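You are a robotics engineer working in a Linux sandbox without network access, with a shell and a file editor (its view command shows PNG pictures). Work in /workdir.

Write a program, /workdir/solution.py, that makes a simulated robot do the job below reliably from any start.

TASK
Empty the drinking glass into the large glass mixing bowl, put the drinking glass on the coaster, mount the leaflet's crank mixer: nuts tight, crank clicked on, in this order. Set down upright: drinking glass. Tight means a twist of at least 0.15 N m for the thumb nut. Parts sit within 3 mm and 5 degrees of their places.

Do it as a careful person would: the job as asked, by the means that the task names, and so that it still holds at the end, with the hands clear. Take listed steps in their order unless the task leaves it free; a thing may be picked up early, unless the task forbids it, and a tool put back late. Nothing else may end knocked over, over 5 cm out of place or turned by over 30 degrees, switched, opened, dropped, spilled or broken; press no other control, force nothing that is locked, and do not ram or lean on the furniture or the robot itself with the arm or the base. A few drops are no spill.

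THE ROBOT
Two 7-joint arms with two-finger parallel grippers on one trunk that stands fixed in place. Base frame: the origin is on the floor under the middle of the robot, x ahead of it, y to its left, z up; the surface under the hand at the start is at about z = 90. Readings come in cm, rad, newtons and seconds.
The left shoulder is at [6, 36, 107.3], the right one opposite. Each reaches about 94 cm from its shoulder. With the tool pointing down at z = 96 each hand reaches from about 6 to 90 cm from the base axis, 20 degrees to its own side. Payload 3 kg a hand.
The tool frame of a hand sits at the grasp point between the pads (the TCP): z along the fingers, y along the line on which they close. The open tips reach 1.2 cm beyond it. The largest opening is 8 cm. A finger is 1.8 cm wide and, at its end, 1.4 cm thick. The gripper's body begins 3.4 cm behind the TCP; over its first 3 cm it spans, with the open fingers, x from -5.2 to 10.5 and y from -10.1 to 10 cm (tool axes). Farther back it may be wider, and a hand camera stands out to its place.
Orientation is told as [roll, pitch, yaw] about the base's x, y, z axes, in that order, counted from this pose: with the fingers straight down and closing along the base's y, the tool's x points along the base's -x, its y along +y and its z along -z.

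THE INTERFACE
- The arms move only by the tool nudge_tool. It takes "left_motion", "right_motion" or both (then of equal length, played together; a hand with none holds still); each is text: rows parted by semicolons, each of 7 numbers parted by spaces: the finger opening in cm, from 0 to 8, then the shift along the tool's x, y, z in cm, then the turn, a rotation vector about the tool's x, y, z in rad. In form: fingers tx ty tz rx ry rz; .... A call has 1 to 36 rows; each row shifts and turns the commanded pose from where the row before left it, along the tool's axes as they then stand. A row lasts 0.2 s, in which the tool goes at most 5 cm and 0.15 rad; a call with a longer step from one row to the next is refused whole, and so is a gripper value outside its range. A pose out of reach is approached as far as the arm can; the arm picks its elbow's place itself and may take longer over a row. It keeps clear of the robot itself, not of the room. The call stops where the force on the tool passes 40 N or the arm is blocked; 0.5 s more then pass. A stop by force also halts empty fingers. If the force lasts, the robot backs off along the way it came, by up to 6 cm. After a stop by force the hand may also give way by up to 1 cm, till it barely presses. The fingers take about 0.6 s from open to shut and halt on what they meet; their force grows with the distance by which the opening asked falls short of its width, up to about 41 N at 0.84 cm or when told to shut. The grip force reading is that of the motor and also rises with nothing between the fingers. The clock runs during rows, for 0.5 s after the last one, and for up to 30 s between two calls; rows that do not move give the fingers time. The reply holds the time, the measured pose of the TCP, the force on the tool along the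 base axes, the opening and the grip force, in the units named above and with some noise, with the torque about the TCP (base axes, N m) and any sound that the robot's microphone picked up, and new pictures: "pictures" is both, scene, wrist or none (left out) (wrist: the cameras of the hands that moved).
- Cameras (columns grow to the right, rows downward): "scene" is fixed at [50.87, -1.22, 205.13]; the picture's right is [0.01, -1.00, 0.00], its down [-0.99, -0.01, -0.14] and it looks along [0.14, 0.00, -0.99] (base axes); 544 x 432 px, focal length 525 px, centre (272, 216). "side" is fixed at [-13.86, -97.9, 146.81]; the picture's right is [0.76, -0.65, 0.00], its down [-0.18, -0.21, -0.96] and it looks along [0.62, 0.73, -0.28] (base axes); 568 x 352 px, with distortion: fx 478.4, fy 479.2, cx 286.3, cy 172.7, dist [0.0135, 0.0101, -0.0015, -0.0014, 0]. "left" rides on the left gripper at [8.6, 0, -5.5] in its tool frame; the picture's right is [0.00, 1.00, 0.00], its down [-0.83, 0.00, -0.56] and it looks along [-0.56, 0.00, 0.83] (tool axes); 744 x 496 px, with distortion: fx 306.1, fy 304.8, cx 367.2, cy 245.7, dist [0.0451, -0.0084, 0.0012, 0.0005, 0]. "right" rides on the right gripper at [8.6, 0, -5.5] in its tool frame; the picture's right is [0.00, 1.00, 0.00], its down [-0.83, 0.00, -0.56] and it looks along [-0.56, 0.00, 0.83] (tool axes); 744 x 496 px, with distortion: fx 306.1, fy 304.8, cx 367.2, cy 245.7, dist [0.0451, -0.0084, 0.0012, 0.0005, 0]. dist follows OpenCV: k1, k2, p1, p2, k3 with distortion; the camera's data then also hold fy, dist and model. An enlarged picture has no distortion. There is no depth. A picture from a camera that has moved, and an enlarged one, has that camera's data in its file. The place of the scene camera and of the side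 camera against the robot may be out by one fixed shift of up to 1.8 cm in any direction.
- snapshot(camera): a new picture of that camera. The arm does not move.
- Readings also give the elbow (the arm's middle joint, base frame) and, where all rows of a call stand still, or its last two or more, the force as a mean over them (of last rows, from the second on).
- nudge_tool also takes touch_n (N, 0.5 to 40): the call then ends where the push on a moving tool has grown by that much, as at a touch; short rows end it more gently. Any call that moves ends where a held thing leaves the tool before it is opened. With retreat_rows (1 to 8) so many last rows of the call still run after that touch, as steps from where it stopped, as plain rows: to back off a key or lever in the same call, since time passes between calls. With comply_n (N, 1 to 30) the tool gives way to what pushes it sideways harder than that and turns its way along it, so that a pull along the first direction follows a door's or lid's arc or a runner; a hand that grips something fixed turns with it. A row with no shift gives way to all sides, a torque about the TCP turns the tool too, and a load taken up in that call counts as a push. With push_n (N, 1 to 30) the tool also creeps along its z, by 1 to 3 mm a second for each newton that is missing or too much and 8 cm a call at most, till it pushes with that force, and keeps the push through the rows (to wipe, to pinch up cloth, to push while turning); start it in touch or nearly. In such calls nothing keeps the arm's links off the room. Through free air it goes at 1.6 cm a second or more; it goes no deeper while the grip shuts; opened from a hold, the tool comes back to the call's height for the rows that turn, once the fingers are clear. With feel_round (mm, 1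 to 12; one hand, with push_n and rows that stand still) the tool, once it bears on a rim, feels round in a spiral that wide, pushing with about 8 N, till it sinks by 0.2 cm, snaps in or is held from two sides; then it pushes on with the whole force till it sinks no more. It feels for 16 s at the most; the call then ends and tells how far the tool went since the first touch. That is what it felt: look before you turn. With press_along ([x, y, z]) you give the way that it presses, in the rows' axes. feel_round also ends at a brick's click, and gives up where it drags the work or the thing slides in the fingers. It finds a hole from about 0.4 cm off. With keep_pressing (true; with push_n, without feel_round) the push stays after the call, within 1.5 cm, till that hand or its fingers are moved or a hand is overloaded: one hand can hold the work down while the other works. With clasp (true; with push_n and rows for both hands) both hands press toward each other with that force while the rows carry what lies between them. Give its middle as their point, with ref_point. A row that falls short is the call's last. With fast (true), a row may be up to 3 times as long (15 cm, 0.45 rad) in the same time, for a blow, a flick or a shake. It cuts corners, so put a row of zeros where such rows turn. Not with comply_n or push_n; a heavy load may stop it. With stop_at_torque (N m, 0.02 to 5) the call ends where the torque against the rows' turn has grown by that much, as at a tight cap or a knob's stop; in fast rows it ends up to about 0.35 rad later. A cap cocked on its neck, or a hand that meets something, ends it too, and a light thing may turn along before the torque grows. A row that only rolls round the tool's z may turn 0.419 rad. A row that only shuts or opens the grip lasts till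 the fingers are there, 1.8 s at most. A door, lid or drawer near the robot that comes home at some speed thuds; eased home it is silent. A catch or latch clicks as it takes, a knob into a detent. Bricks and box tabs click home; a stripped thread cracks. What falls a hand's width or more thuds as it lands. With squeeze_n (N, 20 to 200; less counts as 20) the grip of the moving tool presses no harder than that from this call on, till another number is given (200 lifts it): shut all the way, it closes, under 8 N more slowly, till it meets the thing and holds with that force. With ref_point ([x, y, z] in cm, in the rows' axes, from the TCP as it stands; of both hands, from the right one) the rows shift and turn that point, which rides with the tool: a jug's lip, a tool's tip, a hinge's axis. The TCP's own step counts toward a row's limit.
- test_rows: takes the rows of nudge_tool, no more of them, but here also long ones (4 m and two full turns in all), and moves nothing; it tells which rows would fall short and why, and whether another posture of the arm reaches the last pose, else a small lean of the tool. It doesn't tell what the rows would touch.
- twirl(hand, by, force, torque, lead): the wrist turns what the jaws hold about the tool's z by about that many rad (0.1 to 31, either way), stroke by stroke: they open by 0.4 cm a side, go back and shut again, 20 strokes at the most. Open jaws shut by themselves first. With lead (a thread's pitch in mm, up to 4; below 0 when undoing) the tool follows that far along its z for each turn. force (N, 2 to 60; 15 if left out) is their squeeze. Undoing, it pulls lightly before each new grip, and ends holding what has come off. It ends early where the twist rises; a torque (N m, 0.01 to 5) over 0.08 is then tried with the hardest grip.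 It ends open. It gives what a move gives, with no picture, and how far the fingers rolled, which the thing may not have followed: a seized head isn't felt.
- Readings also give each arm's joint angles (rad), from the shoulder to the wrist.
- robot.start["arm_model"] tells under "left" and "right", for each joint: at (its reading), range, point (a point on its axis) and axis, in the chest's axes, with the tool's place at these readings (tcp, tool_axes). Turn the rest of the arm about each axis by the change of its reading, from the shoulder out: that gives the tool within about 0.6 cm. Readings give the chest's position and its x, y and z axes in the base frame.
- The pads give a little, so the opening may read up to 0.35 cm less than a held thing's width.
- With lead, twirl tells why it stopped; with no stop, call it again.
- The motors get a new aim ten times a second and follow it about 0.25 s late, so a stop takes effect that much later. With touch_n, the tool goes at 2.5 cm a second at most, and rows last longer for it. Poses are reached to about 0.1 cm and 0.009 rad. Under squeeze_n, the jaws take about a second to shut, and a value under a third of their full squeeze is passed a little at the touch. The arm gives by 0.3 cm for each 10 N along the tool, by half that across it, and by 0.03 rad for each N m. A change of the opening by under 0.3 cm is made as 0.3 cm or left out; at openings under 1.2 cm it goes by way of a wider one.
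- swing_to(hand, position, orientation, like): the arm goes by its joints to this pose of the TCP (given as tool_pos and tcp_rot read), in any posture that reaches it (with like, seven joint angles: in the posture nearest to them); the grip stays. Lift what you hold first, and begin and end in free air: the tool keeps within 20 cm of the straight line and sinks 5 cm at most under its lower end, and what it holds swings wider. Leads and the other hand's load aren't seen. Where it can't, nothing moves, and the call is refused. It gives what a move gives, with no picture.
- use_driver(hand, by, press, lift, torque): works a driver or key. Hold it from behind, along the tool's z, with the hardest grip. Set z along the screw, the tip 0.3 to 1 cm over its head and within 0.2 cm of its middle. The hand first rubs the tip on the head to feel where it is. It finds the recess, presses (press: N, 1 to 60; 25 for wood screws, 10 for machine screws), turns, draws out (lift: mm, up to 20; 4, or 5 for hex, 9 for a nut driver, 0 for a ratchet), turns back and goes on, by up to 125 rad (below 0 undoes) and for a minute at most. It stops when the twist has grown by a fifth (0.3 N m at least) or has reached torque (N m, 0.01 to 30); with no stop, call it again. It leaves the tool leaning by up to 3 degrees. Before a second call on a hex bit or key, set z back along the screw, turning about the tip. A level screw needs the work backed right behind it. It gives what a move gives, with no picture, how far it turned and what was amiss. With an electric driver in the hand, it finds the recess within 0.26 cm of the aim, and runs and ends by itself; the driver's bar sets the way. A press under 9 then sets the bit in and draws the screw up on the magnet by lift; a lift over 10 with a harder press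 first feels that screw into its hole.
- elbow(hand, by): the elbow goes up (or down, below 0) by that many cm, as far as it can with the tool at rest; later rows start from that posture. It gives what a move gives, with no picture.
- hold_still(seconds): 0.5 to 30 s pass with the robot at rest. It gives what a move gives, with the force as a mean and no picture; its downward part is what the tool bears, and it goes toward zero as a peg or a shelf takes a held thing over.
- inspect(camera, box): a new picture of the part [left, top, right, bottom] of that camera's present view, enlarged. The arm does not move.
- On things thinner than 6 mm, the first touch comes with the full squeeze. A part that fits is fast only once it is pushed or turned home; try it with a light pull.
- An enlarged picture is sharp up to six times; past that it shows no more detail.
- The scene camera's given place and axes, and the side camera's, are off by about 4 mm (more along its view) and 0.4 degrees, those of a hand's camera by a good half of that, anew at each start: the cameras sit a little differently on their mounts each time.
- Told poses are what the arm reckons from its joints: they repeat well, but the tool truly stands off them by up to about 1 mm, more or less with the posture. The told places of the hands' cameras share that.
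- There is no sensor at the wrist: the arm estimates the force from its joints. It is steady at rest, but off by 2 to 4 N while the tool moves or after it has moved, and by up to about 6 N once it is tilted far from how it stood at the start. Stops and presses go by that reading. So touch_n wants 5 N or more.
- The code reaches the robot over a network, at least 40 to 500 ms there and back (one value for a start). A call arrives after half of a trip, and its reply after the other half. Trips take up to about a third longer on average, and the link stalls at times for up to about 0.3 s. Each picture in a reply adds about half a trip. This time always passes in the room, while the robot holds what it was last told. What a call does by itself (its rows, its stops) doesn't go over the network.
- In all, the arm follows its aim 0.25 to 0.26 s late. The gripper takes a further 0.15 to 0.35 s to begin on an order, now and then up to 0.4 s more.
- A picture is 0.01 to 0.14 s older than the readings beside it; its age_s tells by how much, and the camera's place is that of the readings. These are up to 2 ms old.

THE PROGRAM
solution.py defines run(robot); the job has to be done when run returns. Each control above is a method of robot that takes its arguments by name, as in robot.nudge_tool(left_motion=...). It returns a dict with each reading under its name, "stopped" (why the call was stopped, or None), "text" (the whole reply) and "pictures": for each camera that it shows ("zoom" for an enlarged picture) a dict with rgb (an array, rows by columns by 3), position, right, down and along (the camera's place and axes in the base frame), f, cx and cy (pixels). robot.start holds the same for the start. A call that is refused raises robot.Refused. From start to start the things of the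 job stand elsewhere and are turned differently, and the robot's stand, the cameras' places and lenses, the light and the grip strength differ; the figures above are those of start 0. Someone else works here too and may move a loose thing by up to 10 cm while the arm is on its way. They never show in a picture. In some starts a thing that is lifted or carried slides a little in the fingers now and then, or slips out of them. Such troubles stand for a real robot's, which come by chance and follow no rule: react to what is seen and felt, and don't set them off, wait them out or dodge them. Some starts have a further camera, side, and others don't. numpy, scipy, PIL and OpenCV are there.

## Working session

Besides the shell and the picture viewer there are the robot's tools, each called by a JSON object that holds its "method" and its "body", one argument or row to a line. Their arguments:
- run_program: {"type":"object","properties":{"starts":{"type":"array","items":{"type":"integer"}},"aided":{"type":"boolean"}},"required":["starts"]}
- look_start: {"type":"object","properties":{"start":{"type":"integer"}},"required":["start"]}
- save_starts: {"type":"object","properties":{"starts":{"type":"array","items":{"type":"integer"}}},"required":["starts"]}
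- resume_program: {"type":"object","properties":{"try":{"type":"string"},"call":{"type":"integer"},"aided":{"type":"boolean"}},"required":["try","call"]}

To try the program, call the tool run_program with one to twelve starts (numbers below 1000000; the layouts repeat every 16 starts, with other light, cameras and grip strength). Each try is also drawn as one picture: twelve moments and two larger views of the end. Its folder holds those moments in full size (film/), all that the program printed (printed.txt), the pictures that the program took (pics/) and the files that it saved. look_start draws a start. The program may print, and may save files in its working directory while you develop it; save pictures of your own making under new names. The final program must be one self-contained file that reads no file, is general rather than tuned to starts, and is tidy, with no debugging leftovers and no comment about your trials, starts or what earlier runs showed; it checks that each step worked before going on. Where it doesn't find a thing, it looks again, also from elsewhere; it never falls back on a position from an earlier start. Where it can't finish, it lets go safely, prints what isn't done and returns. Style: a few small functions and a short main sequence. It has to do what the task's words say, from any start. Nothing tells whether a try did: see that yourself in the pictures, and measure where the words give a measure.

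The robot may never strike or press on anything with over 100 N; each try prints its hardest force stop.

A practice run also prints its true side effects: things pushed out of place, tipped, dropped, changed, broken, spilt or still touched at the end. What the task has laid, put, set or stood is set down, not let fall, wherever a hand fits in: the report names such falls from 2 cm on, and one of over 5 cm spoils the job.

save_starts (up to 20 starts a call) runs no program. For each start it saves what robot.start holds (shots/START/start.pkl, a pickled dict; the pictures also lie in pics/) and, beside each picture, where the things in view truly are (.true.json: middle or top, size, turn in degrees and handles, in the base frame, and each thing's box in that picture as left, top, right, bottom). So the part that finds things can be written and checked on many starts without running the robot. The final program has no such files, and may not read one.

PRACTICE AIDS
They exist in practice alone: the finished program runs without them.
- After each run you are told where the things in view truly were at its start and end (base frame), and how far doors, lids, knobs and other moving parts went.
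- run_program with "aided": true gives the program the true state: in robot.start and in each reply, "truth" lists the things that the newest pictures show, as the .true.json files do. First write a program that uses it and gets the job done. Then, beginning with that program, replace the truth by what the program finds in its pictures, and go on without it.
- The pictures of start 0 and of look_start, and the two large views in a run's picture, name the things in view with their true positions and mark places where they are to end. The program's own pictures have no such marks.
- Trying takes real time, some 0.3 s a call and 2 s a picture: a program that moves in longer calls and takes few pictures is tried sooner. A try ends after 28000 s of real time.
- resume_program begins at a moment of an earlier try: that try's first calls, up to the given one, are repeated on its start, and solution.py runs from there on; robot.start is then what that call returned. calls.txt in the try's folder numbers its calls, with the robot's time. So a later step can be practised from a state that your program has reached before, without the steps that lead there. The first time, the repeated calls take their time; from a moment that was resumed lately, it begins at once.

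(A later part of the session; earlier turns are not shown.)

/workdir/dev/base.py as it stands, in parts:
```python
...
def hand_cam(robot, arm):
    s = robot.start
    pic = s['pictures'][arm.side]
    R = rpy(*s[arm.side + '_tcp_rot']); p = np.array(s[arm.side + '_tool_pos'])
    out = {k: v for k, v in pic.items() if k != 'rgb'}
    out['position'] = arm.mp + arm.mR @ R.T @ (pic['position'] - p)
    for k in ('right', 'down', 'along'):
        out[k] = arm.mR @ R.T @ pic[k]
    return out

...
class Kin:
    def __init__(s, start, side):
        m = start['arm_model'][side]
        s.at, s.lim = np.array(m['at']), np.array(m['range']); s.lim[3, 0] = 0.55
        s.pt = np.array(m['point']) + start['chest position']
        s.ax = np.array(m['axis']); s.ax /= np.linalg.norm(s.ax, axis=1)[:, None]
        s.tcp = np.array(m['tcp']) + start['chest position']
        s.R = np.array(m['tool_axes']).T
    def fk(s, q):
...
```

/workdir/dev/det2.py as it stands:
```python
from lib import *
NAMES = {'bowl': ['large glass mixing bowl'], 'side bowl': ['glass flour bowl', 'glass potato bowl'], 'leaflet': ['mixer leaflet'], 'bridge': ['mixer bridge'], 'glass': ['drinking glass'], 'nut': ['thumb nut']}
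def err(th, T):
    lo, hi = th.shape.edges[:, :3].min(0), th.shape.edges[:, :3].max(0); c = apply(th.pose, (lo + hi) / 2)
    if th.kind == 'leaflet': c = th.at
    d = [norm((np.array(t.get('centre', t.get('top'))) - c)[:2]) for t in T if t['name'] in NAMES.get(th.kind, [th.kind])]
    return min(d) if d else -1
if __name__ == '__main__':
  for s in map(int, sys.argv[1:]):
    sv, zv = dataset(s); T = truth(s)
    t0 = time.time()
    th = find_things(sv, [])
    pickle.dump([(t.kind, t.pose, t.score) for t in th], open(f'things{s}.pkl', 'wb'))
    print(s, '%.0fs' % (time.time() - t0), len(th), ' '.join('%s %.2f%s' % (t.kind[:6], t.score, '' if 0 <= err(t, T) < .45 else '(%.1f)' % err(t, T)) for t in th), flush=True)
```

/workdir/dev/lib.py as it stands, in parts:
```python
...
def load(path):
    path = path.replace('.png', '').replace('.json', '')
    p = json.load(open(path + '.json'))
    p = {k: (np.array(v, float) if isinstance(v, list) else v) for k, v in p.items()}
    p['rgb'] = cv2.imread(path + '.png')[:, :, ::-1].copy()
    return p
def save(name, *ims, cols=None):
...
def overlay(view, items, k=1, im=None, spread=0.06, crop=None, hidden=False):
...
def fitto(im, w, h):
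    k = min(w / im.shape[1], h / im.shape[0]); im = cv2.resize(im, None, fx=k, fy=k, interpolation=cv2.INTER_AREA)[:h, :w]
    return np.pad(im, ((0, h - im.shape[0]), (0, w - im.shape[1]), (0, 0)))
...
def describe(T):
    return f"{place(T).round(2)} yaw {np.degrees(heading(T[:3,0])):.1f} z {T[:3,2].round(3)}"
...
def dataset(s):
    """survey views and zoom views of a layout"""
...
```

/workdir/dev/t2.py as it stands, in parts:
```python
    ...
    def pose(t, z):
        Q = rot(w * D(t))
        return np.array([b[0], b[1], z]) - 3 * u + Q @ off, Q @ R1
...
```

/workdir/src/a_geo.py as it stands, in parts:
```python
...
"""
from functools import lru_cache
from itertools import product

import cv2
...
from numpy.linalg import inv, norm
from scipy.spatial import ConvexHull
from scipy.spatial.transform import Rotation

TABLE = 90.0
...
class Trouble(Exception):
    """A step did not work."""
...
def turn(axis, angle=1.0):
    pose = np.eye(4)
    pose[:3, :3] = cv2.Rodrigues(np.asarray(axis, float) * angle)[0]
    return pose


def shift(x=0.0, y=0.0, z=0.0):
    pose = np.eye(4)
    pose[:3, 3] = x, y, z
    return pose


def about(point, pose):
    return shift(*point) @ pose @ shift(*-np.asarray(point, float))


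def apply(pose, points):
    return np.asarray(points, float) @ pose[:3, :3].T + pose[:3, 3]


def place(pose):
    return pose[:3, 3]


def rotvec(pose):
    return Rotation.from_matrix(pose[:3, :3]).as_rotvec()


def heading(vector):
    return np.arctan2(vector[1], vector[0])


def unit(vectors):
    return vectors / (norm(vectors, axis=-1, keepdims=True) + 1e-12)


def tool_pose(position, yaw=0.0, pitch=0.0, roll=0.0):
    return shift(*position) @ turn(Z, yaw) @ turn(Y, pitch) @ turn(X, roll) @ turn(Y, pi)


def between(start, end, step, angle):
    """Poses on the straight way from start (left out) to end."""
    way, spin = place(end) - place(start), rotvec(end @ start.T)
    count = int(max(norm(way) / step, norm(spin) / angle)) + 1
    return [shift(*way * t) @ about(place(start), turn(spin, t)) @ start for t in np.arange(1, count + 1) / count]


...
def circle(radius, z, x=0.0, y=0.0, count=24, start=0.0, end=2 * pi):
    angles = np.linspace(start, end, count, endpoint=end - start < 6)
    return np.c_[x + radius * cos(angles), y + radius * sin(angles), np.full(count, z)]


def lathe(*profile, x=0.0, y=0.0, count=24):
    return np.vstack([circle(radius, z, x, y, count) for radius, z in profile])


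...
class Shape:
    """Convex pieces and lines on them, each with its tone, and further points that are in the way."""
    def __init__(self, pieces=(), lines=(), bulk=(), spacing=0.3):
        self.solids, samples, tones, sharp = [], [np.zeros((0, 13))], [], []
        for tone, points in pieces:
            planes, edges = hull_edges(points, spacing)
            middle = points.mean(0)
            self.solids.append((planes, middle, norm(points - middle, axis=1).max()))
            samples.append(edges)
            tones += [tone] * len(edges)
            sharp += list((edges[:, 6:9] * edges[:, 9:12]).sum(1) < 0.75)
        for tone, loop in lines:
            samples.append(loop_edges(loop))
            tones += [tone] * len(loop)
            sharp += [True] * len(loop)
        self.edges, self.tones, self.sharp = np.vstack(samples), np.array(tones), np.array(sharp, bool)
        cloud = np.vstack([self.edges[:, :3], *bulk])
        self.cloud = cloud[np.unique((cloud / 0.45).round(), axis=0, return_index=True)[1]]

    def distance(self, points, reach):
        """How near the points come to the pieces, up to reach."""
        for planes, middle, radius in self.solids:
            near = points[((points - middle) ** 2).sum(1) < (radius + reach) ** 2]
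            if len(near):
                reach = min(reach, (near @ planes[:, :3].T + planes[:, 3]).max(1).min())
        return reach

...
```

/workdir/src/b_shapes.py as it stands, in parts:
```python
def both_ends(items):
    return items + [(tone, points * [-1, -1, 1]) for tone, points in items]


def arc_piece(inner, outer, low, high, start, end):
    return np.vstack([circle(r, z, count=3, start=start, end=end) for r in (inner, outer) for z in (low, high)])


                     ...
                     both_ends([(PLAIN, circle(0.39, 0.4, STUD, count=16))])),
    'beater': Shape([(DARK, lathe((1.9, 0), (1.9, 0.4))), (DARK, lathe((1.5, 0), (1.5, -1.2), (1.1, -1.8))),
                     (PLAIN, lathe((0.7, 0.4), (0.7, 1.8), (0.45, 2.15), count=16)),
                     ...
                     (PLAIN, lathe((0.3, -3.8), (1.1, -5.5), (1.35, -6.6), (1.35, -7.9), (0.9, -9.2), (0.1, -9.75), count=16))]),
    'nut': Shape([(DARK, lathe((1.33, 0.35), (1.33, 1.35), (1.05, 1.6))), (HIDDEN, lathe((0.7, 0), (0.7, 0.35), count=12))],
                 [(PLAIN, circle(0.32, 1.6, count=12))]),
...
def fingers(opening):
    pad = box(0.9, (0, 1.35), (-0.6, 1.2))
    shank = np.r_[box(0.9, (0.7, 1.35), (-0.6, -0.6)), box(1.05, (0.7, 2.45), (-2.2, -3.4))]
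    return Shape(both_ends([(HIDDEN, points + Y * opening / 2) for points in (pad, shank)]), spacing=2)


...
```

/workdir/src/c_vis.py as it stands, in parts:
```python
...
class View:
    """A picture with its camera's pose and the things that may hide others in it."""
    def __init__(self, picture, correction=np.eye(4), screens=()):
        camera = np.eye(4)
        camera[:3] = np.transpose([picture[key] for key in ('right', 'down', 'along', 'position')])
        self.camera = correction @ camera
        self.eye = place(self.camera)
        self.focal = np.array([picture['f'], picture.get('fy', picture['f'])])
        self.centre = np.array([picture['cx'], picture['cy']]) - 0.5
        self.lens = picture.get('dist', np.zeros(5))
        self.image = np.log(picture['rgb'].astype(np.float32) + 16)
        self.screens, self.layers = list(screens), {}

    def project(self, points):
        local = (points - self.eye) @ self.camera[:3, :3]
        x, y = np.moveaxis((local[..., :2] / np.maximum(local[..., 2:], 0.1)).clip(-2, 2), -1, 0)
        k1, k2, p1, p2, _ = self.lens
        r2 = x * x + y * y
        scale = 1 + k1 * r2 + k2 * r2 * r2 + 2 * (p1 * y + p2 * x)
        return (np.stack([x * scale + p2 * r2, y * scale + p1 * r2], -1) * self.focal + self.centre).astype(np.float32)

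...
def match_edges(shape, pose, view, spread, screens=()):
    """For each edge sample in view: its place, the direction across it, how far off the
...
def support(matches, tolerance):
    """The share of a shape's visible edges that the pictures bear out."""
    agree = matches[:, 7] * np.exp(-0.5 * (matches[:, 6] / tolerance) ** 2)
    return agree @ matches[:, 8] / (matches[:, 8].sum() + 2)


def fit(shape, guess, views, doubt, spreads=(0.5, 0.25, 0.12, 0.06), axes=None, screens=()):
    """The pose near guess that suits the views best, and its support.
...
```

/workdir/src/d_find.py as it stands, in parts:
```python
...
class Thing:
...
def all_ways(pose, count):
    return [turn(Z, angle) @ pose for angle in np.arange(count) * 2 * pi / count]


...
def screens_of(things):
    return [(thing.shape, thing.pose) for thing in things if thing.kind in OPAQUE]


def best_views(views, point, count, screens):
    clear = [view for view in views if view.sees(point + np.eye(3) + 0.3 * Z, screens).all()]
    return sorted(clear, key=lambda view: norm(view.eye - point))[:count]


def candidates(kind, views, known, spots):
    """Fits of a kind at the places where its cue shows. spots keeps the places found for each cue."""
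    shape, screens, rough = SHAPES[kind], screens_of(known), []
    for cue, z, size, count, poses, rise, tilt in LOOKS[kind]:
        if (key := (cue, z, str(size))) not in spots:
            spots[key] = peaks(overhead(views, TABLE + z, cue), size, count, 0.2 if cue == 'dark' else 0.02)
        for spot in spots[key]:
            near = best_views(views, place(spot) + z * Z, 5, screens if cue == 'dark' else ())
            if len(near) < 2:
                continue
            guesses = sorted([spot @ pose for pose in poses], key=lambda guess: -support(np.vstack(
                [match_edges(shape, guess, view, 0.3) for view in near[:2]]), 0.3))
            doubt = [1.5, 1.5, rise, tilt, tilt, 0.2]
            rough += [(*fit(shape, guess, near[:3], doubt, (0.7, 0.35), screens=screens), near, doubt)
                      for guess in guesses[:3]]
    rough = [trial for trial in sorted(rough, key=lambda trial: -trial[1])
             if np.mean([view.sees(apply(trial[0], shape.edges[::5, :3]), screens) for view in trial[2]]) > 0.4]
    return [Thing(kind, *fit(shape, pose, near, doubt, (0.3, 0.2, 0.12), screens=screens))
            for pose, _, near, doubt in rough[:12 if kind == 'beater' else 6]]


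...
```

```bash
cd /workdir; sed -i 's/for view in trial\[2\]\]) > 0.4\]/for view in trial[2]]) > 0.25]/' src/d_find.py; cd dev; cat > bz.py <<'E'
from lib import *
ims=[]
for s in (3,15,13,10,0,1):
    sv, zv = dataset(s)
    th=[Thing(*t) for t in pickle.load(open(f'things{s}.pkl','rb'))]
    for t in th:
        if t.kind!='beater' or t.pose[2,2]>.7: continue
        near=[v for v in zv if norm(v.project(t.middle)-[372,248])<150]
        P,sc=fit(t.shape,t.pose,near+best_views(sv,t.middle,3,[]),[.5,.5,.5,.1,.1,.1],(.3,.15,.08,.05),screens=screens_of(th))
        print(s,describe(P),'%.2f'%sc,len(near))
        for v in near[:1]: ims.append(fitto(overlay(v,[(t.shape,P)],2,crop=40)[::-1,::-1],620,400))
save('m',*ims[:12],cols=3)
E
python bz.py
```

```text
3 [63.69 14.01 91.87] yaw -155.5 z [ 0.592 -0.806 -0.004] 0.41 2
3 [61.92 -2.51 91.68] yaw -90.9 z [ 0.31  -0.949  0.052] 0.41 2
15 [81.86 25.94 92.04] yaw 150.5 z [ 0.67  -0.742 -0.02 ] 0.38 2
15 [44.59  6.93 91.93] yaw -112.3 z [-0.625 -0.779  0.057] 0.41 2
13 [73.32 34.57 92.65] yaw 11.3 z [0.91  0.412 0.037] 0.33 2
13 [73.02 21.26 92.7 ] yaw 104.7 z [-0.378  0.923  0.069] 0.35 2
10 [77.96 31.32 92.56] yaw 156.1 z [-0.913  0.4    0.079] 0.36 2
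10 [80.05 17.23 92.07] yaw 125.7 z [-0.023 -1.    -0.013] 0.27 2
0 [86.56 27.5  92.2 ] yaw 133.6 z [-0.627  0.773  0.096] 0.31 0
0 [70.45 10.12 92.66] yaw 160.3 z [-0.923  0.349  0.16 ] 0.42 2
1 [75.27 49.22 92.65] yaw 93.7 z [0.018 1.    0.012] 0.37 2
1 [81.83 31.83 91.73] yaw -17.9 z [0.616 0.788 0.002] 0.36 2
```

View /workdir/pics/m.png

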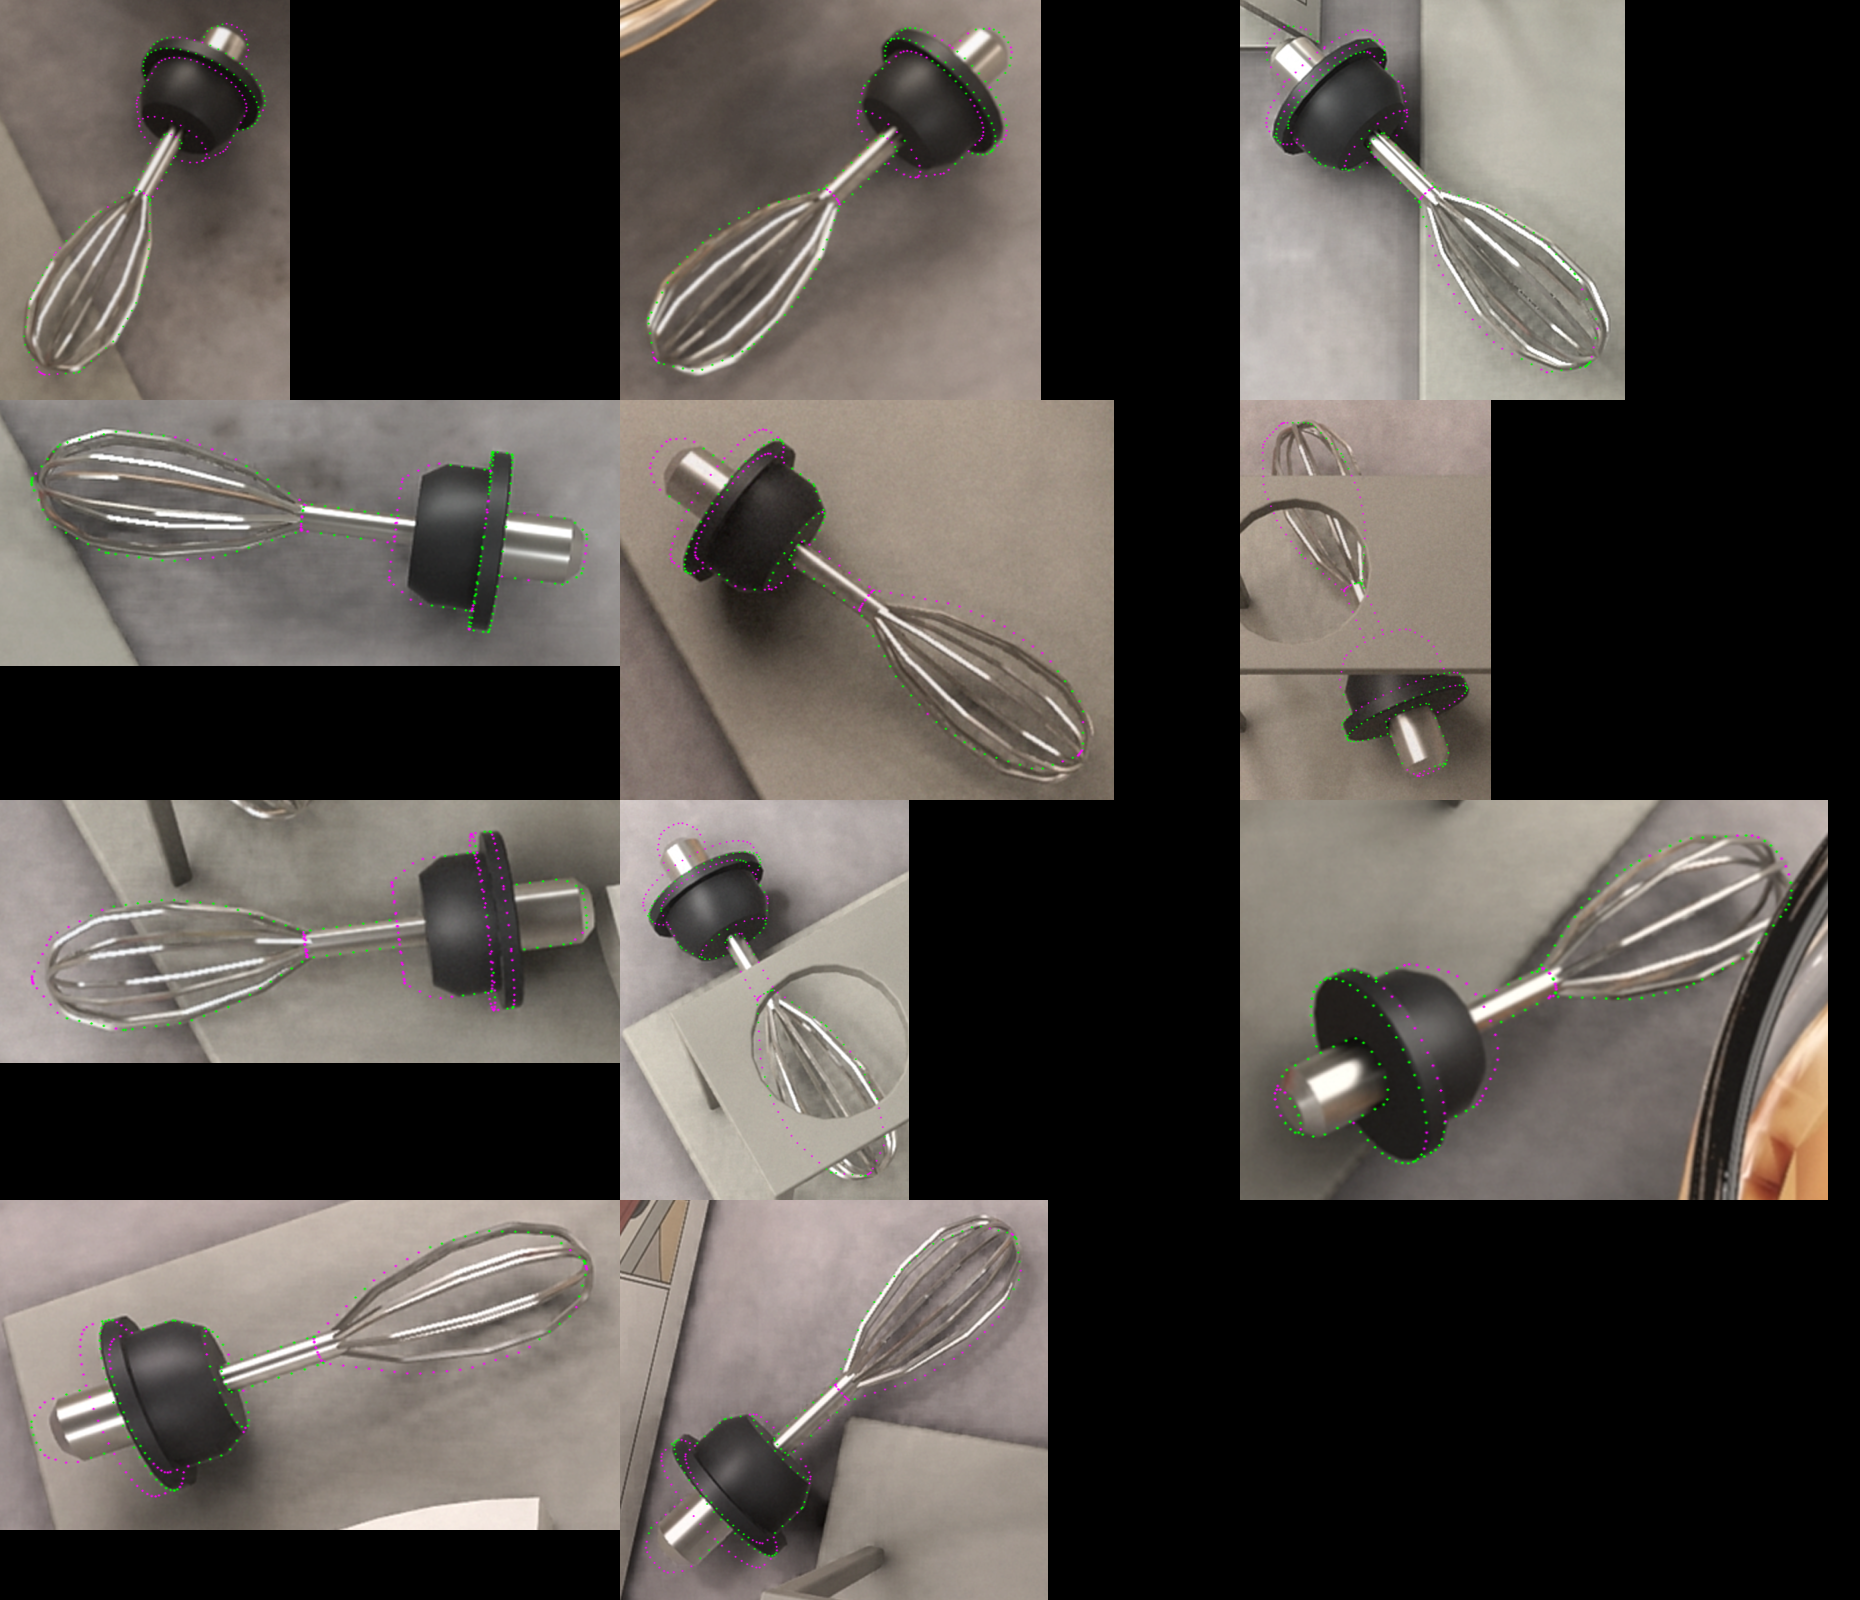

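```bash
cd /workdir/dev; cat > dims.py <<'E'
from lib import *
def beater(p):
    fr,ft,br,bl,cl,cr,pr,pl,pc,sr,sl,r1,r2,z2,z3,r4,z4,tip=p
    return Shape([(DARK, lathe((fr, 0), (fr, ft))), (DARK, lathe((br, 0), (br, -bl), (cr, -cl))),
                     (PLAIN, lathe((pr, ft), (pr, pl-pc), (pr-pc, pl), count=16)),
                     (PLAIN, lathe((sr, -cl), (sr, -sl), count=12)),
                     (PLAIN, lathe((sr, -sl), (r1, -5.5), (r2, -z2), (r2, -z3), (r4, -z4), (0.1, -tip), count=16))])
def nut(p):
    r,z0,z1,r2,z2,h=p
    return Shape([(DARK, lathe((r, z0), (r, z1), (r2, z2))), (HIDDEN, lathe((0.7, 0), (0.7, z0), count=12))],[(PLAIN, circle(h, z2, count=12))])
def crank(p):
    hr,hh,w,t,end,kx,r0,r1,z1,z2,r3,z3,z0=p
    return Shape([(PLAIN, lathe((hr, 0), (hr, hh))), (PLAIN, box((0.85, end), w, (z0, t))),
                    (DARK, lathe((r0, t), (r1, z1), (r1, z2), (r3, z3), x=kx))])
def gearbox(p):
    L,w,t,l2,w2,h,l3,w3,h3,cr,ch,sr,sh,hr=p
    return Shape([(RED, box(L, w, (0, t))), (RED, np.r_[box(l2, w2, (t, h)), box(l3, w3, (h3, h3))]),
                      (PLAIN, lathe((cr, h3), (cr, ch))), (PLAIN, lathe((sr, ch), (sr, sh-.15), (sr-.12, sh)))],
                     both_ends([(PLAIN, circle(hr, t, STUD, count=16))]))
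def bridge(p):
    br,bh,sr,sh,L,w,t,hr,st,ho=p
    return Shape(both_ends([(PLAIN, lathe((br, 0), (br, bh), x=st)),
                               (PLAIN, lathe((sr, bh), (sr, sh-.15), (sr-.1, sh), x=st, count=12)),
                               *[(HIDDEN, arc_piece(10.4, 12.2, -2.2, -0.4, a, a + 0.18)) for a in (-0.36, -0.18, 0, 0.18)]])
                    + [(PLAIN, box(L, w, (-t, 0)))], both_ends([(PLAIN, circle(hr, 0, ho, count=36))]))
INIT={'beater':[1.9,.4,1.5,1.0,1.4,1.1,.7,2.0,.2,.25,3.7,1.1,1.35,6.6,7.9,.9,9.2,9.65],'nut':[1.33,.35,1.35,1.05,1.6,.32],
 'crank':[1.1,1.9,.65,1.1,6.25,5.6,.65,1.2,3.3,4.05,.8,4.6,0],'gearbox':[9.6,2,.4,4,2,2.6,3.7,1.7,3,1.1,3.3,.5,4.7,.39],'bridge':[.9,.6,.3,2.8,10.8,2.4,1,1.575,8.2,2.15]}
for kind in sys.argv[1:]:
    make=globals()[kind]; p=np.array(INIT[kind],float); data=[]
    for s in (3,15,13,1,12,5) :
        sv,zv=dataset(s); th=[Thing(*t) for t in pickle.load(open(f'things{s}.pkl','rb'))]
        for t in th:
            if t.kind!=kind: continue
            near=[v for v in zv if norm(v.project(t.middle)-[372,248])<150]
            scr=screens_of([u for u in th if u is not t])
            if len(near)>=2: data.append([t.pose,near[:2],scr])
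    def refit(S,spreads):
        for d in data:
            d[0]=fit(S,d[0],d[1],[.3,.3,.3,.05,.05,.05],spreads,screens=d[2])[0]
    def score(S):
        return np.mean([support(np.vstack([match_edges(S,P,v,.06,scr) for v in V]),.04) for P,V,scr in data])
    for step in (.1,.1,.05,.05,.025):
        refit(make(p),(.2,.1,.05)); best=score(make(p))
        for i in range(len(p)):
            for d in (step,-step):
                q=p.copy(); q[i]+=d
                try: sc=score(make(q))
                except Exception: continue
                if sc>best+2e-4: best,p=sc,q; break
    print(kind,len(data),'%.3f'%best,p.round(3).tolist(),'z',[round(d[0][2,3],2) for d in data],flush=True)
E
export OMP_NUM_THREADS=1; (python dims.py beater nut > o1.txt &  python dims.py crank gearbox bridge > o2.txt; wait); cat o1.txt o2.txt
```

```text
beater 12 0.522 [1.875, 0.4, 1.5, 0.85, 1.4, 1.2, 0.7, 2.075, 0.25, 0.25, 3.875, 1.05, 1.35, 6.9, 8.1, 0.875, 9.175, 9.6] z [np.float64(91.88), np.float64(91.88), np.float64(91.87), np.float64(91.99), np.float64(92.75), np.float64(92.69), np.float64(92.65), np.float64(91.79), np.float64(101.51), np.float64(101.3), np.float64(92.88), np.float64(91.84)]
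nut 2 0.522 [1.33, 0.65, 1.4, 1.05, 1.6, 0.32] z [np.float64(90.74), np.float64(90.96)]
crank 6 0.551 [1.1, 1.875, 0.625, 1.1, 6.225, 5.6, 0.65, 1.2, 3.3, 3.95, 0.8, 4.5, 0.025] z [np.float64(92.02), np.float64(90.7), np.float64(90.92), np.float64(90.83), np.float64(91.99), np.float64(91.83)]
gearbox 0 nan [9.6, 2.0, 0.4, 4.0, 2.0, 2.6, 3.7, 1.7, 3.0, 1.1, 3.3, 0.5, 4.7, 0.39] z []
bridge 0 nan [0.9, 0.6, 0.3, 2.8, 10.8, 2.4, 1.0, 1.575, 8.2, 2.15] z []
numpy/_core/fromnumeric.py:3860: RuntimeWarning: Mean of empty slice.
  return _methods._mean(a, axis=axis, dtype=dtype,
numpy/_core/_methods.py:144: RuntimeWarning: invalid value encountered in scalar divide
  ret = ret.dtype.type(ret / rcount)
```

```bash
cd /workdir; python - <<'E'
p='src/b_shapes.py'; s=open(p).read()
a=s.index("    'beater': Shape("); b=s.index("    'nut': Shape(")
s=s[:a]+"""    'beater': Shape([(DARK, lathe((1.88, 0), (1.88, 0.4))), (DARK, lathe((1.5, 0), (1.5, -0.85), (1.2, -1.4))),
                     (PLAIN, lathe((0.7, 0.4), (0.7, 1.85), (0.45, 2.1), count=16)),
                     (PLAIN, lathe((0.25, -1.4), (0.25, -3.85), count=12)),
                     (PLAIN, lathe((0.25, -3.85), (1.05, -5.5), (1.35, -6.9), (1.35, -8.1), (0.88, -9.2), (0.1, -9.6), count=16))]),
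"""+s[b:]
open(p,'w').write(s)
import pickle, numpy as np
np.set_printoptions(precision=2,suppress=True,linewidth=200)
for s in (0,5):
    st=pickle.load(open(f'shots/{s}/start.pkl','rb'))
    print(st['chest position'],st['chest axes'])
    for side in ('left','right'):
        m=st['arm_model'][side]
        print(side,np.array(m['at']),np.array(m['range']).T,np.array(m['point']).T,m['tcp'],m['tool_axes'],st[side+'_tool_pos'],st[side+'_elbow'],sep='\n')
    break
E
cat dev/t4.py | head -60; cat runs/012_start12/calls.txt | tail -30 | cut -c1-200
```

```text
[-0.02, 0.01, 107.31] [[1.0, -0.0002, 0.0], [0.0002, 1.0, 0.0], [0.0, 0.0, 1.0]]
left
[ 0.45 -0.14  0.12  1.63  0.02  1.65  0.57]
[[-2.86 -1.73 -2.86  0.1  -2.86 -0.58 -3.65]
 [ 2.86  1.73  2.86  3.04  2.86  3.12  2.08]]
[[ 6.    6.    1.94  8.8  40.32 40.32 47.74]
 [36.   36.   37.95 33.53 13.09 13.09  8.33]
 [ 0.    0.   31.28 32.44 43.91 43.91 33.22]]
[47.75, 8.34, 23.22]
[[-1.0, 0.0005, -0.0015], [0.0005, 1.0, 0.0005], [0.0015, 0.0005, -1.0]]
[47.74, 8.32, 130.53]
[8.78, 33.49, 139.71]
right
[ 0.   -0.04 -0.02  1.48 -0.    1.7  -0.02]
[[-2.86 -1.73 -2.86  0.1  -2.86 -0.58 -3.65]
 [ 2.86  1.73  2.86  3.04  2.86  3.12  2.08]]
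[[  6.     6.     4.62  12.86  49.81  49.81  58.62]
 [-36.   -36.   -36.   -36.16 -36.86 -36.86 -37.03]
 [  0.     0.    31.57  31.93  45.23  45.23  34.54]]
[58.64, -37.03, 24.54]
[[-1.0, 0.0017, -0.0015], [0.0017, 1.0, -0.0002], [0.0015, -0.0002, -1.0]]
[58.64, -37.02, 131.82]
[12.9, -36.21, 139.22]
def run(robot):
    x = X(robot); a = x.R; note, show = x.note, x.show
    t = x.T['crank'][0]; gc = x.c('gearbox')
    Rc = rot([0, 0, D(t['yaw'])]) @ rot([D(82), 0, 0])
    pc = x.c('crank') - Rc @ [2.85, 0, 2.3]
    # tool in the crank frame: closing along x, camera on the knob's top side
    al = D(60)
    z = np.array([0, -np.sin(al), -np.cos(al)]); xx = np.array([0, -np.cos(al), np.sin(al)])
    G = np.stack([xx, np.cross(z, xx), z], 1); g = np.array([5.6, 0, 3.55]) - 0.3 * z
    P, R = pc + Rc @ g, Rc @ G
    print(P, Rot.from_matrix(R @ R0).as_euler('xyz', True))
    a.go([*P[:2], 115], R, grip=4)
    a.go(P - 6 * R[:, 2], step=2, pictures='wrist')
    a.go(P, step=0.5, touch_n=7); show(a, 'down')
    a.go(grip=0, pictures='wrist'); show(a, 'shut')
    a.go(P + [0, 0, 15], step=2)
    Rs = rot([0, 0, D(t['yaw'] + 60)]); ps = np.array([38, -22, 90.0])
    P, R = ps + Rs @ g, Rs @ G
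    print(P, Rot.from_matrix(R @ R0).as_euler('xyz', True))
    r = a.go(P + [0, 0, 12], R, pictures='wrist'); note(r, 'crank'); show(a, 'over')
    a.go(P + [0, 0, 1.5], step=2)
    r = a.go(P - [0, 0, 1], step=0.15, touch_n=6, pictures='wrist'); show(a, 'set'); note(r, 'crank')
    a.go(grip=4.5)
    r = a.go(a.p - 6 * R[:, 2], step=1, pictures='wrist'); note(r, 'crank')
    t = x.T['crank'][0]; y = D(t['yaw']); h = x.c('crank') - 2.85 * np.array([np.cos(y), np.sin(y), 0])
    a.go(a.p + [0, 0, 8])
    a.go([*h[:2], 104], rpy(0, 0, y), pictures='wrist')
    a.go([*h[:2], 91.5], step=2)
    a.go(grip=0, pictures='wrist'); show(a, 'shut')
    a.go([*h[:2], 114], step=2)
    r = a.go([*gc[:2], 114], rpy(0, 0, D(-90)), pictures='wrist'); note(r, 'crank', 'gearbox')
    r = a.go([*gc[:2], 109], step=2, pictures='wrist')
    r = a.go([*gc[:2], 105], step=0.1, touch_n=6, pictures='wrist'); show(a, 'set'); note(r, 'crank')
    for f in (10, 16, 22, 30):
        r = a.send([[0] * 7] * 8, push_n=f, pictures='wrist'); x.sync(a, r); a.grip = 0; show(a, 'push %d' % f); note(r, 'crank')
    r = a.go(a.p + [0, 0, 0.9], step=0.1, touch_n=30, pictures='wrist'); show(a, 'pull'); note(r, 'crank', 'gearbox')
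    print(r.keys())
98 192.0 s nudge_tool
99 192.1 s snapshot
100 194.8 s nudge_tool
101 197.4 s nudge_tool
102 199.2 s nudge_tool
103 202.1 s nudge_tool
104 204.7 s nudge_tool
105 206.2 s nudge_tool
106 212.1 s nudge_tool
107 275.2 s twirl
108 275.4 s snapshot
109 338.2 s twirl
110 395.8 s twirl
111 395.9 s snapshot
112 396.9 s nudge_tool
113 398.6 s nudge_tool
114 400.3 s nudge_tool
115 402.0 s nudge_tool
116 403.7 s nudge_tool
117 405.4 s nudge_tool
118 407.1 s nudge_tool
119 408.9 s nudge_tool
120 410.6 s nudge_tool
121 412.3 s nudge_tool
122 414.1 s nudge_tool
123 415.8 s nudge_tool
124 417.5 s nudge_tool
125 419.2 s nudge_tool
126 420.9 s nudge_tool
127 422.7 s nudge_tool
```

```bash
cd /workdir; python - <<'E'
p='src/a_geo.py'; s=open(p).read()
s=s.replace("from functools import lru_cache\nfrom itertools import product\n","from collections import namedtuple\nfrom functools import lru_cache\nfrom itertools import accumulate, product\n")
s=s.replace("from scipy.spatial import ConvexHull\n","from scipy.spatial import ConvexHull, cKDTree\n")
s=s.replace("from scipy.spatial.transform import Rotation\n","")
s=s.replace("Rotation.from_matrix(pose[:3, :3]).as_rotvec()","cv2.Rodrigues(pose[:3, :3])[0].ravel()")
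s=s.replace('''def about(''','''def frame(axes, origin):
    return np.r_[np.transpose([*axes, origin]), [[0, 0, 0, 1]]]


def about(''')
s=s.replace('''        cloud = np.vstack([self.edges[:, :3], *bulk])
''','''        self.corners = np.vstack([*[points for _, points in pieces], *bulk])
        cloud = np.vstack([self.edges[:, :3], *bulk])
''')
open(p,'w').write(s)
p='src/c_vis.py'; s=open(p).read()
s=s.replace('''        camera = np.eye(4)
        camera[:3] = np.transpose([picture[key] for key in ('right', 'down', 'along', 'position')])
        self.camera = correction @ camera
''','''        self.camera = correction @ frame([picture[key] for key in ('right', 'down', 'along')], picture['position'])
''')
open(p,'w').write(s)
E
cat > src/e_arm.py <<'E'


# ---------------------------------------------------------------- the arms

class Arm:
    """An arm with its kinematics, its camera and the thing that it holds."""

    def __init__(self, robot, side):
        start, model = robot.start, robot.start['arm_model'][side]
        chest = frame(start['chest axes'], start['chest position'])
        self.robot, self.side, self.sign = robot, side, 1 if side == 'left' else -1
        self.zero, self.limits = np.array(model['at']), np.array(model['range']) + [0.1, -0.1]
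        self.limits[3, 0] = 0.6
        self.pivots, self.axes = apply(chest, model['point']), unit(np.array(model['axis'])) @ chest[:3, :3].T
        self.twists = np.array([np.pad(np.cross(axis, [X, Y, Z, -pivot]).T, ((0, 1), (0, 0)))
                                for axis, pivot in zip(self.axes, self.pivots)])
        self.tip = chest @ frame(model['tool_axes'], model['tcp'])
        self.held, self.grip, self.opening, self.correction = None, None, 8.0, np.eye(4)
        self.read(start)

    def read(self, reply):
        self.reply, self.joints = reply, np.array(reply[self.side + '_joint angles'])
        self.pose = tool_pose(reply[self.side + '_tool_pos'], *reply[self.side + '_tcp_rot'][::-1])
        self.width = reply[self.side + '_opening']
        if self.held:
            self.held.pose = self.pose @ self.grip
        return reply

    def forward(self, joints):
        """The tool's pose and each joint's pivot and axis."""
        angles = (joints - self.zero)[:, None, None]
        turns = np.eye(4) + sin(angles) * self.twists + (1 - cos(angles)) * self.twists @ self.twists
        links = np.array(list(accumulate(turns, np.matmul)))
        pivots, axes = np.einsum('nij,knj->kni', links[:, :3, :3], [self.pivots, self.axes])
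        return links[-1] @ self.tip, pivots + links[:, :3, 3], axes

    def solve(self, goal, joints):
        """The joint angles with which the arm comes to goal from these, or None."""
        for _ in range(14):
            pose, pivots, axes = self.forward(joints)
            error = np.r_[(place(goal) - place(pose)) / 30, rotvec(goal @ pose.T)]
            if norm(error) < 0.003:
                return joints
            slopes = np.c_[np.cross(axes, place(pose) - pivots) / 30, axes]
            free = (2 * abs(self.limits.T - joints).min(0)).clip(0.05, 1)[:, None] * slopes
            step = free @ np.linalg.solve(slopes.T @ free + 1e-3 * np.eye(6), error * min(1, 0.4 / norm(error)))
            joints = (joints + step).clip(*self.limits.T)

    def send(self, rows, **options):
        text = '; '.join(' '.join(f'{value:.4f}' for value in (self.opening, *row)) for row in rows)
        return self.read(self.robot.nudge_tool(**{self.side + '_motion': text}, pictures='none', **options))

    def move(self, *way, step=4.0, angle=0.12, **options):
        """Goes through the poses. Tells whether it came through without a stop."""
        poses = [self.pose]
        for pose in way:
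            poses += between(poses[-1], pose, step, angle)
        rows = [[*place(change), *rotvec(change)] for change in inv(poses[:-1]) @ poses[1:]]
        for first in range(0, len(rows), 36):
            if self.send(rows[first:first + 36], **options)['stopped']:
                return False
        return norm(place(self.pose) - place(way[-1])) < 1.5

    def go(self, *way, **options):
        if not self.move(*way, **options):
            raise Trouble(f"the {self.side} arm fell short: {self.reply['stopped'] or 'out of reach'}")

    def set_fingers(self, opening):
        self.opening = min(opening, 8)
        self.send(np.zeros((1, 6)))

    def snapshot(self):
        return self.robot.snapshot(camera=self.side)['pictures'][self.side]

    def view(self, picture):
        screens = [(fingers(round(self.width, 1)), self.pose)]
        return View(picture, self.pose @ self.correction @ inv(self.pose), screens)

    def calibrate(self, shots):
        """Finds the camera's true place from pictures of the open fingers, each with the tool's pose."""
        views = [View(picture, inv(pose)) for picture, pose in shots]
        seen, _ = fit(OPEN_PADS, np.eye(4), views, [0.3] * 3 + [0.004] * 3, (0.3, 0.15, 0.07, 0.03), shift(*views[0].eye))
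        self.correction = inv(seen)
E
cat > src/f_plan.py <<'E'


# ---------------------------------------------------------------- planning

Grasp = namedtuple('Grasp', 'pose width opening cost mounts entry')
Seat = namedtuple('Seat', 'base poses depth')
ALL_ROUND = range(0, 360, 15)


def grasps(point, width, spins, leans, cost=0.0, mounts=True, back=0.0, spare=1.6, entry=((0, 0, -5),)):
    """Ways to close on a point of a part: spun about its z, and leaning about the line of closing (degrees)."""
    return [Grasp(shift(*point) @ turn(Z, radians(spin)) @ turn(Y, pi + radians(lean)) @ shift(z=-back), width,
                  min(width + spare, 8), cost, mounts, [shift(*step) for step in entry])
            for spin, lean in product(spins, leans)]


def both_ways(*angles):
    return [*angles, *-np.array(angles)]


def peg_grasps():
    return [grasp for lean, z in ((0, 1.95), (20, 1.85), (40, 1.8), (55, 1.7), (65, 1.65), (72, 1.6))
            for grasp in grasps((0, 0, z), 1.4, ALL_ROUND, {lean, -lean}, lean / 150, back=0.3 * (lean > 0))]


def disc_grasps():
    """Pinches of a beater's flange and bush by their faces."""
    return [grasp._replace(pose=turn(X, pi / 2) @ grasp.pose)
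            for grasp in grasps((0, -0.5, 0), 1.8, (0, 180), ALL_ROUND, 0.9, False, back=2.0)]


GRASPS = {
    'glass': [grasp for side in (2.9, -2.9)
              for grasp in grasps((0, 0, 8), 7.8, ALL_ROUND, [0], entry=[(side, 0, -6), (side, 0, 0)])],
    'bridge': [grasp for x in (0, 5, -5)
               for grasp in grasps((x, 0, -0.1), 4.8, (0, 180), (0, 20, -20), abs(x) / 10, spare=2.2)],
    'beater': peg_grasps() + disc_grasps()
    + grasps((0, 0, 0), 3.8, ALL_ROUND, both_ways(45, 60, 75, 90, 105, 120, 135), 0.2, False, back=0.1)
    + grasps((0, 0, -2.65), 0.5, ALL_ROUND, both_ways(90), 0.4, False, back=0.2, spare=2)
    + grasps((0, 0, -7.4), 2.6, ALL_ROUND, both_ways(45, 60, 75, 90, 105, 120, 135), 0.5, False, back=0.5),
    'gearbox': grasps((0, 0, 2.1), 4, (0, 180), (0, 15, -15), spare=2) + grasps((0, 0, 4.7), 1, ALL_ROUND, (0, 20, -20), 0.5),
    'nut': grasps((0, 0, 1.45), 2.65, ALL_ROUND, [0]),
    'crank': grasps((0, 0, 1.5), 2.2, (0, 180), [0])
    + grasps((5.6, 0, 3.6), 2.35, both_ways(75, 90, 105), both_ways(50, 60, 70), 0.3, False, back=0.3),
}

LYING = shift(z=1.88) @ turn(Y, 1.5)
LIFTS = [[(0, 0, 3)]] + [[(0, 0, 0.7), (reach * cos(angle), reach * sin(angle), 0.7)]
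                         for reach in (4, 8, 12) for angle in np.arange(12) * pi / 6]


class Room:
    """Points on all that is in the way, and the test of moves against them."""

    def __init__(self, things, clutter):
        self.points = np.vstack([clutter, *[apply(thing.pose, thing.shape.cloud) for thing in things]])
        self.tree = cKDTree(self.points)
        self.ceiling = 2 + max(apply(thing.pose, thing.shape.corners)[:, 2].max() for thing in things if thing.kind != 'leaflet')

    def gap(self, shape, pose):
        corners = apply(pose, shape.corners)
        near = ((self.points > corners.min(0) - 2) & (self.points < corners.max(0) + 2)).all(1)
        return shape.distance(apply(inv(pose), self.points[near]), min(2, corners[:, 2].min() - TABLE))

    def hand_gap(self, tool, opening):
        return min(self.gap(fingers(opening), tool) * 2, self.gap(PALM, tool) - 0.3)

    def arm_gap(self, arm, joints):
        tool, pivots, _ = arm.forward(joints)
        balls = np.r_[[apply(tool, -21 * Z)], np.linspace(pivots[5], pivots[3], 6)]
        return np.minimum(self.tree.query(balls)[0], balls[:, 2] - TABLE).min() - 7

    def trace(self, arm, joints, way, opening, load=None, least=0.2):
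        """The joint angles at the end of a way of tool poses, or None if it is blocked or out of reach.

        load: the shape of what is held and its pose in the hand."""
        poses = [pose for pair in zip(way, way[1:]) for pose in between(*pair, 2.5, 0.15)]
        for pose in poses:
            if self.hand_gap(pose, opening) < 0.25 or load and self.gap(load[0], pose @ load[1]) < least:
                return None
        for pose in poses[::-2][::-1]:
            joints = arm.solve(pose, joints)
            if joints is None or self.arm_gap(arm, joints) < 0:
                return None
        return joints

    def raised(self, arm, tool, load):
        """The pose above tool at which the hand and its load pass over everything, drawn in to be in reach."""
        corners = np.vstack([PALM.corners, 1.5 * Z, *([apply(load[1], load[0].corners)] if load else [])])
        tool = shift(z=max(0, self.ceiling - apply(tool, corners)[:, 2].min())) @ tool
        out = apply(tool, -21 * Z) - arm.pivots[0]
        return shift(*-unit(out * [1, 1, 0]) * max(0, norm(out) - 76) * 1.1) @ tool

    def route(self, arm, joints, start, end, opening, load=None):
        """A way over the top from one tool pose to another and the joint angles at its end, or None."""
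        first, last = self.raised(arm, start, load), self.raised(arm, end, load)
        middle = (place(first) + place(last)) / 2 * [1, 1, 0] + Z * max(first[2, 3], last[2, 3])
        for yaw in (None, 0, pi / 2, -pi / 2):
            via = [] if yaw is None else [self.raised(arm, tool_pose(middle, yaw), load)]
            way = [start, first, *via, last, end]
            if (reached := self.trace(arm, joints, way, opening, load)) is not None:
                return way[1:], reached


def way_in(tool, grasp):
    return [tool @ step for step in grasp.entry] + [tool]


def plan_fetch(room, arm, part, grasp):
    """The ways to a part and up with it, and the joint angles then, or None."""
    tool, load = part.pose @ grasp.pose, (part.shape, inv(grasp.pose))
    entry = way_in(tool, grasp)
    route = room.route(arm, arm.joints, arm.pose, entry[0], grasp.opening)
    joints = route and room.trace(arm, route[1], entry, grasp.opening)
    hangs = part.kind == 'beater' and part.pose[2, 2] > 0.7
    for steps in [] if joints is None else [[(0, 0, 10.5)]] if hangs else LIFTS:
        lift = [shift(*step) @ tool for step in steps]
        lift.append(room.raised(arm, lift[-1], load))
        if (reached := room.trace(arm, joints, [shift(z=0.5) @ tool, *lift], grasp.width, load, 0.1)) is not None:
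            return route[0], lift, reached


def plan_delivery(room, arm, joints, start, shape, grip, grasp, seats):
    """The seat, the part's pose on it, the way to a hover over that and the way out after, or None."""
    def effort(choice):
        tool = choice[0].base.pose @ choice[1] @ inv(grip)
        return norm(rotvec(tool @ start.T)) / 3 - min(room.hand_gap(tool, grasp.opening), 1.2)

    for seat, pose in sorted([(seat, pose) for seat in seats for pose in seat.poses], key=effort):
        tool = seat.base.pose @ pose @ inv(grip)
        hover, out = shift(z=seat.depth) @ tool, way_in(tool, grasp)[::-1]
        if room.hand_gap(tool, grasp.opening) > 0.25 and norm(apply(hover, -21 * Z) - arm.pivots[0]) < 81:
            route = room.route(arm, joints, start, hover, grasp.width, (shape, grip))
            if route and room.trace(arm, route[1], [hover, *out], grasp.opening) is not None:
                return seat, pose, route[0], out


def plan_move(room, arms, part, seats, mounting):
    """The handiest arm and grasp that take a part to one of the seats, with the ways to it and up, or None."""
    ranked = []
    for grasp in GRASPS[part.kind]:
        tool = part.pose @ grasp.pose
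        if tool[2, 2] < -0.3 and grasp.mounts >= mounting and (gap := room.hand_gap(tool, grasp.opening)) > 0.25:
            for arm in arms:
                stretch = norm(apply(tool, -21 * Z) - arm.pivots[0])
                effort = grasp.cost + tool[2, 2] + 0.1 * tool[0, 0] + max(0, stretch - 65) / 25 - min(gap, 1.2)
                ranked += [(effort, arm, grasp)] * int(stretch < 81)
    for _, arm, grasp in sorted(ranked, key=lambda choice: choice[0])[:40]:
        if fetch := plan_fetch(room, arm, part, grasp):
            way, lift, joints = fetch
            if plan_delivery(room, arm, joints, lift[-1], part.shape, inv(grasp.pose), grasp, seats):
                return arm, grasp, way, lift
E
cat > dev/pl1.py <<'E'
from lib import *
class Fake:
    def __init__(s, n): s.start = pickle.load(open(f'/workdir/shots/{n}/start.pkl', 'rb'))
def parked(n):
    arms = [Arm(Fake(n), side) for side in ('left', 'right')]
    for a in arms:
        goal = tool_pose((35, 45 * a.sign, 125))
        for P in between(a.pose, goal, 5, .2): a.joints = a.solve(P, a.joints)
        a.pose = goal
    return arms
def spun(pose, n=24): return [shift(*place(pose)) @ P for P in all_ways(pose @ shift() * [1, 1, 1, 0] + np.diag([0, 0, 0, 1]), n)]
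def gd(part, r):
    if not r: return 'NONE'
    arm, g, way, lift = r; T = part.pose @ g.pose
    return f"{arm.side[0]} w{g.width} tilt{np.degrees(np.arccos(-T[2,2])):.0f} yaw{np.degrees(heading(-T[:3,0])):.0f}" + (f" slide{(place(lift[-2])-place(T)).round()[:2]}" if len(lift) > 2 else '')
if __name__ == '__main__':
  for n in map(int, sys.argv[1:]):
    th = [Thing(*t) for t in pickle.load(open(f'things{n}.pkl', 'rb'))]; arms = parked(n)
    get = lambda k: [t for t in th if t.kind == k]
    bowl = get('bowl')[0]; bowl.pose = shift(*bowl.at[:2], 90); bridge = get('bridge')[0]; gear = get('gearbox')[0]
    table = Thing('coaster', shift(z=90))
    out = []
    def do(part, seats, tag):
        t0 = time.time(); room = Room([t for t in th if t is not part], np.zeros((0, 3)))
        r = plan_move(room, arms, part, seats, True); txt = gd(part, r)
        if not r:
            rest = LYING if part.kind == 'beater' else shift()
            st = [Seat(table, [shift(36, y, 0) @ P for P in all_ways(rest, 8) for y in (0,)], 2)]
            r1 = plan_move(room, arms, part, st, False); txt = 'stage ' + gd(part, r1); ok = []
            for P in st[0].poses:
                part.pose = table.pose @ P
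                r = plan_move(room, arms, part, seats, True); ok.append(r[0].side[0] if r else '-')
            txt += ' ' + ''.join(ok)
        part.pose = seats[0].base.pose @ seats[0].poses[0]
        out.append(f'{tag}: {txt} {time.time()-t0:.0f}s')
    do(get('glass')[0], [Seat(get('coaster')[0], all_ways(shift(z=.6), 24), 2)], 'glass')
    do(bridge, [Seat(bowl, all_ways(turn(Z, pi / 2) @ shift(z=11.3), 2), 3)], 'bridge')
    for b, x in zip(get('beater'), (HOLE, -HOLE)): do(b, [Seat(bridge, [shift(x) @ P for P in all_ways(shift(), 24)], 10.6)], 'beater')
    do(gear, [Seat(bridge, all_ways(shift(z=.65), 2), 3.2)], 'gear')
    for b, x in zip(get('nut'), (STUD, -STUD)): do(b, [Seat(gear, [shift(x) @ P for P in all_ways(shift(z=.4), 24)], 2.7)], 'nut')
    do(get('crank')[0], [Seat(gear, all_ways(shift(z=3.4), 2), 2.3)], 'crank')
    print(n, ' | '.join(out), flush=True)
E
cd dev; export OMP_NUM_THREADS=1; (python det2.py 0 1 2 3 4 5 6 7 > o1.txt &  python det2.py 8 9 10 11 12 13 14 15 > o2.txt; wait); cat o1.txt o2.txt | sed 's/.*coaste 0...//g'; timeout 200 python pl1.py 12 3
```

```text
 crank 0.60 nut 0.58 nut 0.57 beater 0.42 beater 0.41
 nut 0.58 nut 0.58 crank 0.54 beater 0.53 beater 0.40
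 nut 0.59 beater 0.59 crank 0.58 nut 0.57 beater 0.49
 crank 0.60 nut 0.56 nut 0.56 beater 0.46 beater 0.45
 nut 0.57 nut 0.57 crank 0.57 beater 0.55 beater 0.51
 crank 0.55 nut 0.52 nut 0.46 beater 0.43(0.7) beater 0.36
 crank 0.57 beater 0.57 nut 0.49 beater 0.49 nut 0.47
 beater 0.62 nut 0.57 nut 0.57 crank 0.55 beater 0.36
 beater 0.62 beater 0.55 crank 0.48 nut 0.47 nut 0.45
 nut 0.61 beater 0.56(0.5) nut 0.55 crank 0.55 beater 0.45
 crank 0.60 nut 0.53 nut 0.50 beater 0.48 beater 0.35
 beater 0.65 crank 0.59 nut 0.55 nut 0.53 beater 0.38(0.5)
(0.5) beater 0.67 beater 0.64 nut 0.51 nut 0.50 crank 0.44
 crank 0.61 nut 0.54 beater 0.53 beater 0.51 nut 0.51
 beater 0.67 beater 0.67 nut 0.60 nut 0.57 crank 0.54
 crank 0.58 nut 0.56 nut 0.55 beater 0.49 beater 0.48
12 glass: r w7.8 tilt0 yaw-45 0s | bridge: l w4.8 tilt1 yaw-0 0s | beater: l w1.4 tilt1 yaw-0 0s | beater: l w1.4 tilt21 yaw-15 0s | gear: l w1 tilt1 yaw-26 0s | nut: r w2.65 tilt0 yaw0 0s | nut: r w2.65 tilt0 yaw1 0s | crank: stage r w2.35 tilt22 yaw-97 llllllll 1s
3 glass: stage r w7.8 tilt0 yaw-45 -------- 28s | bridge: l w4.8 tilt1 yaw-0 0s | beater: stage l w2.6 tilt16 yaw-55 lllll-ll 20s | beater: stage l w1.8 tilt30 yaw21 -------- 48s | gear: l w4 tilt15 yaw-0 0s | nut: l w2.65 tilt0 yaw-0 2s | nut: r w2.65 tilt0 yaw0 0s | crank: stage r w2.35 tilt22 yaw14 llllllll 1s
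```

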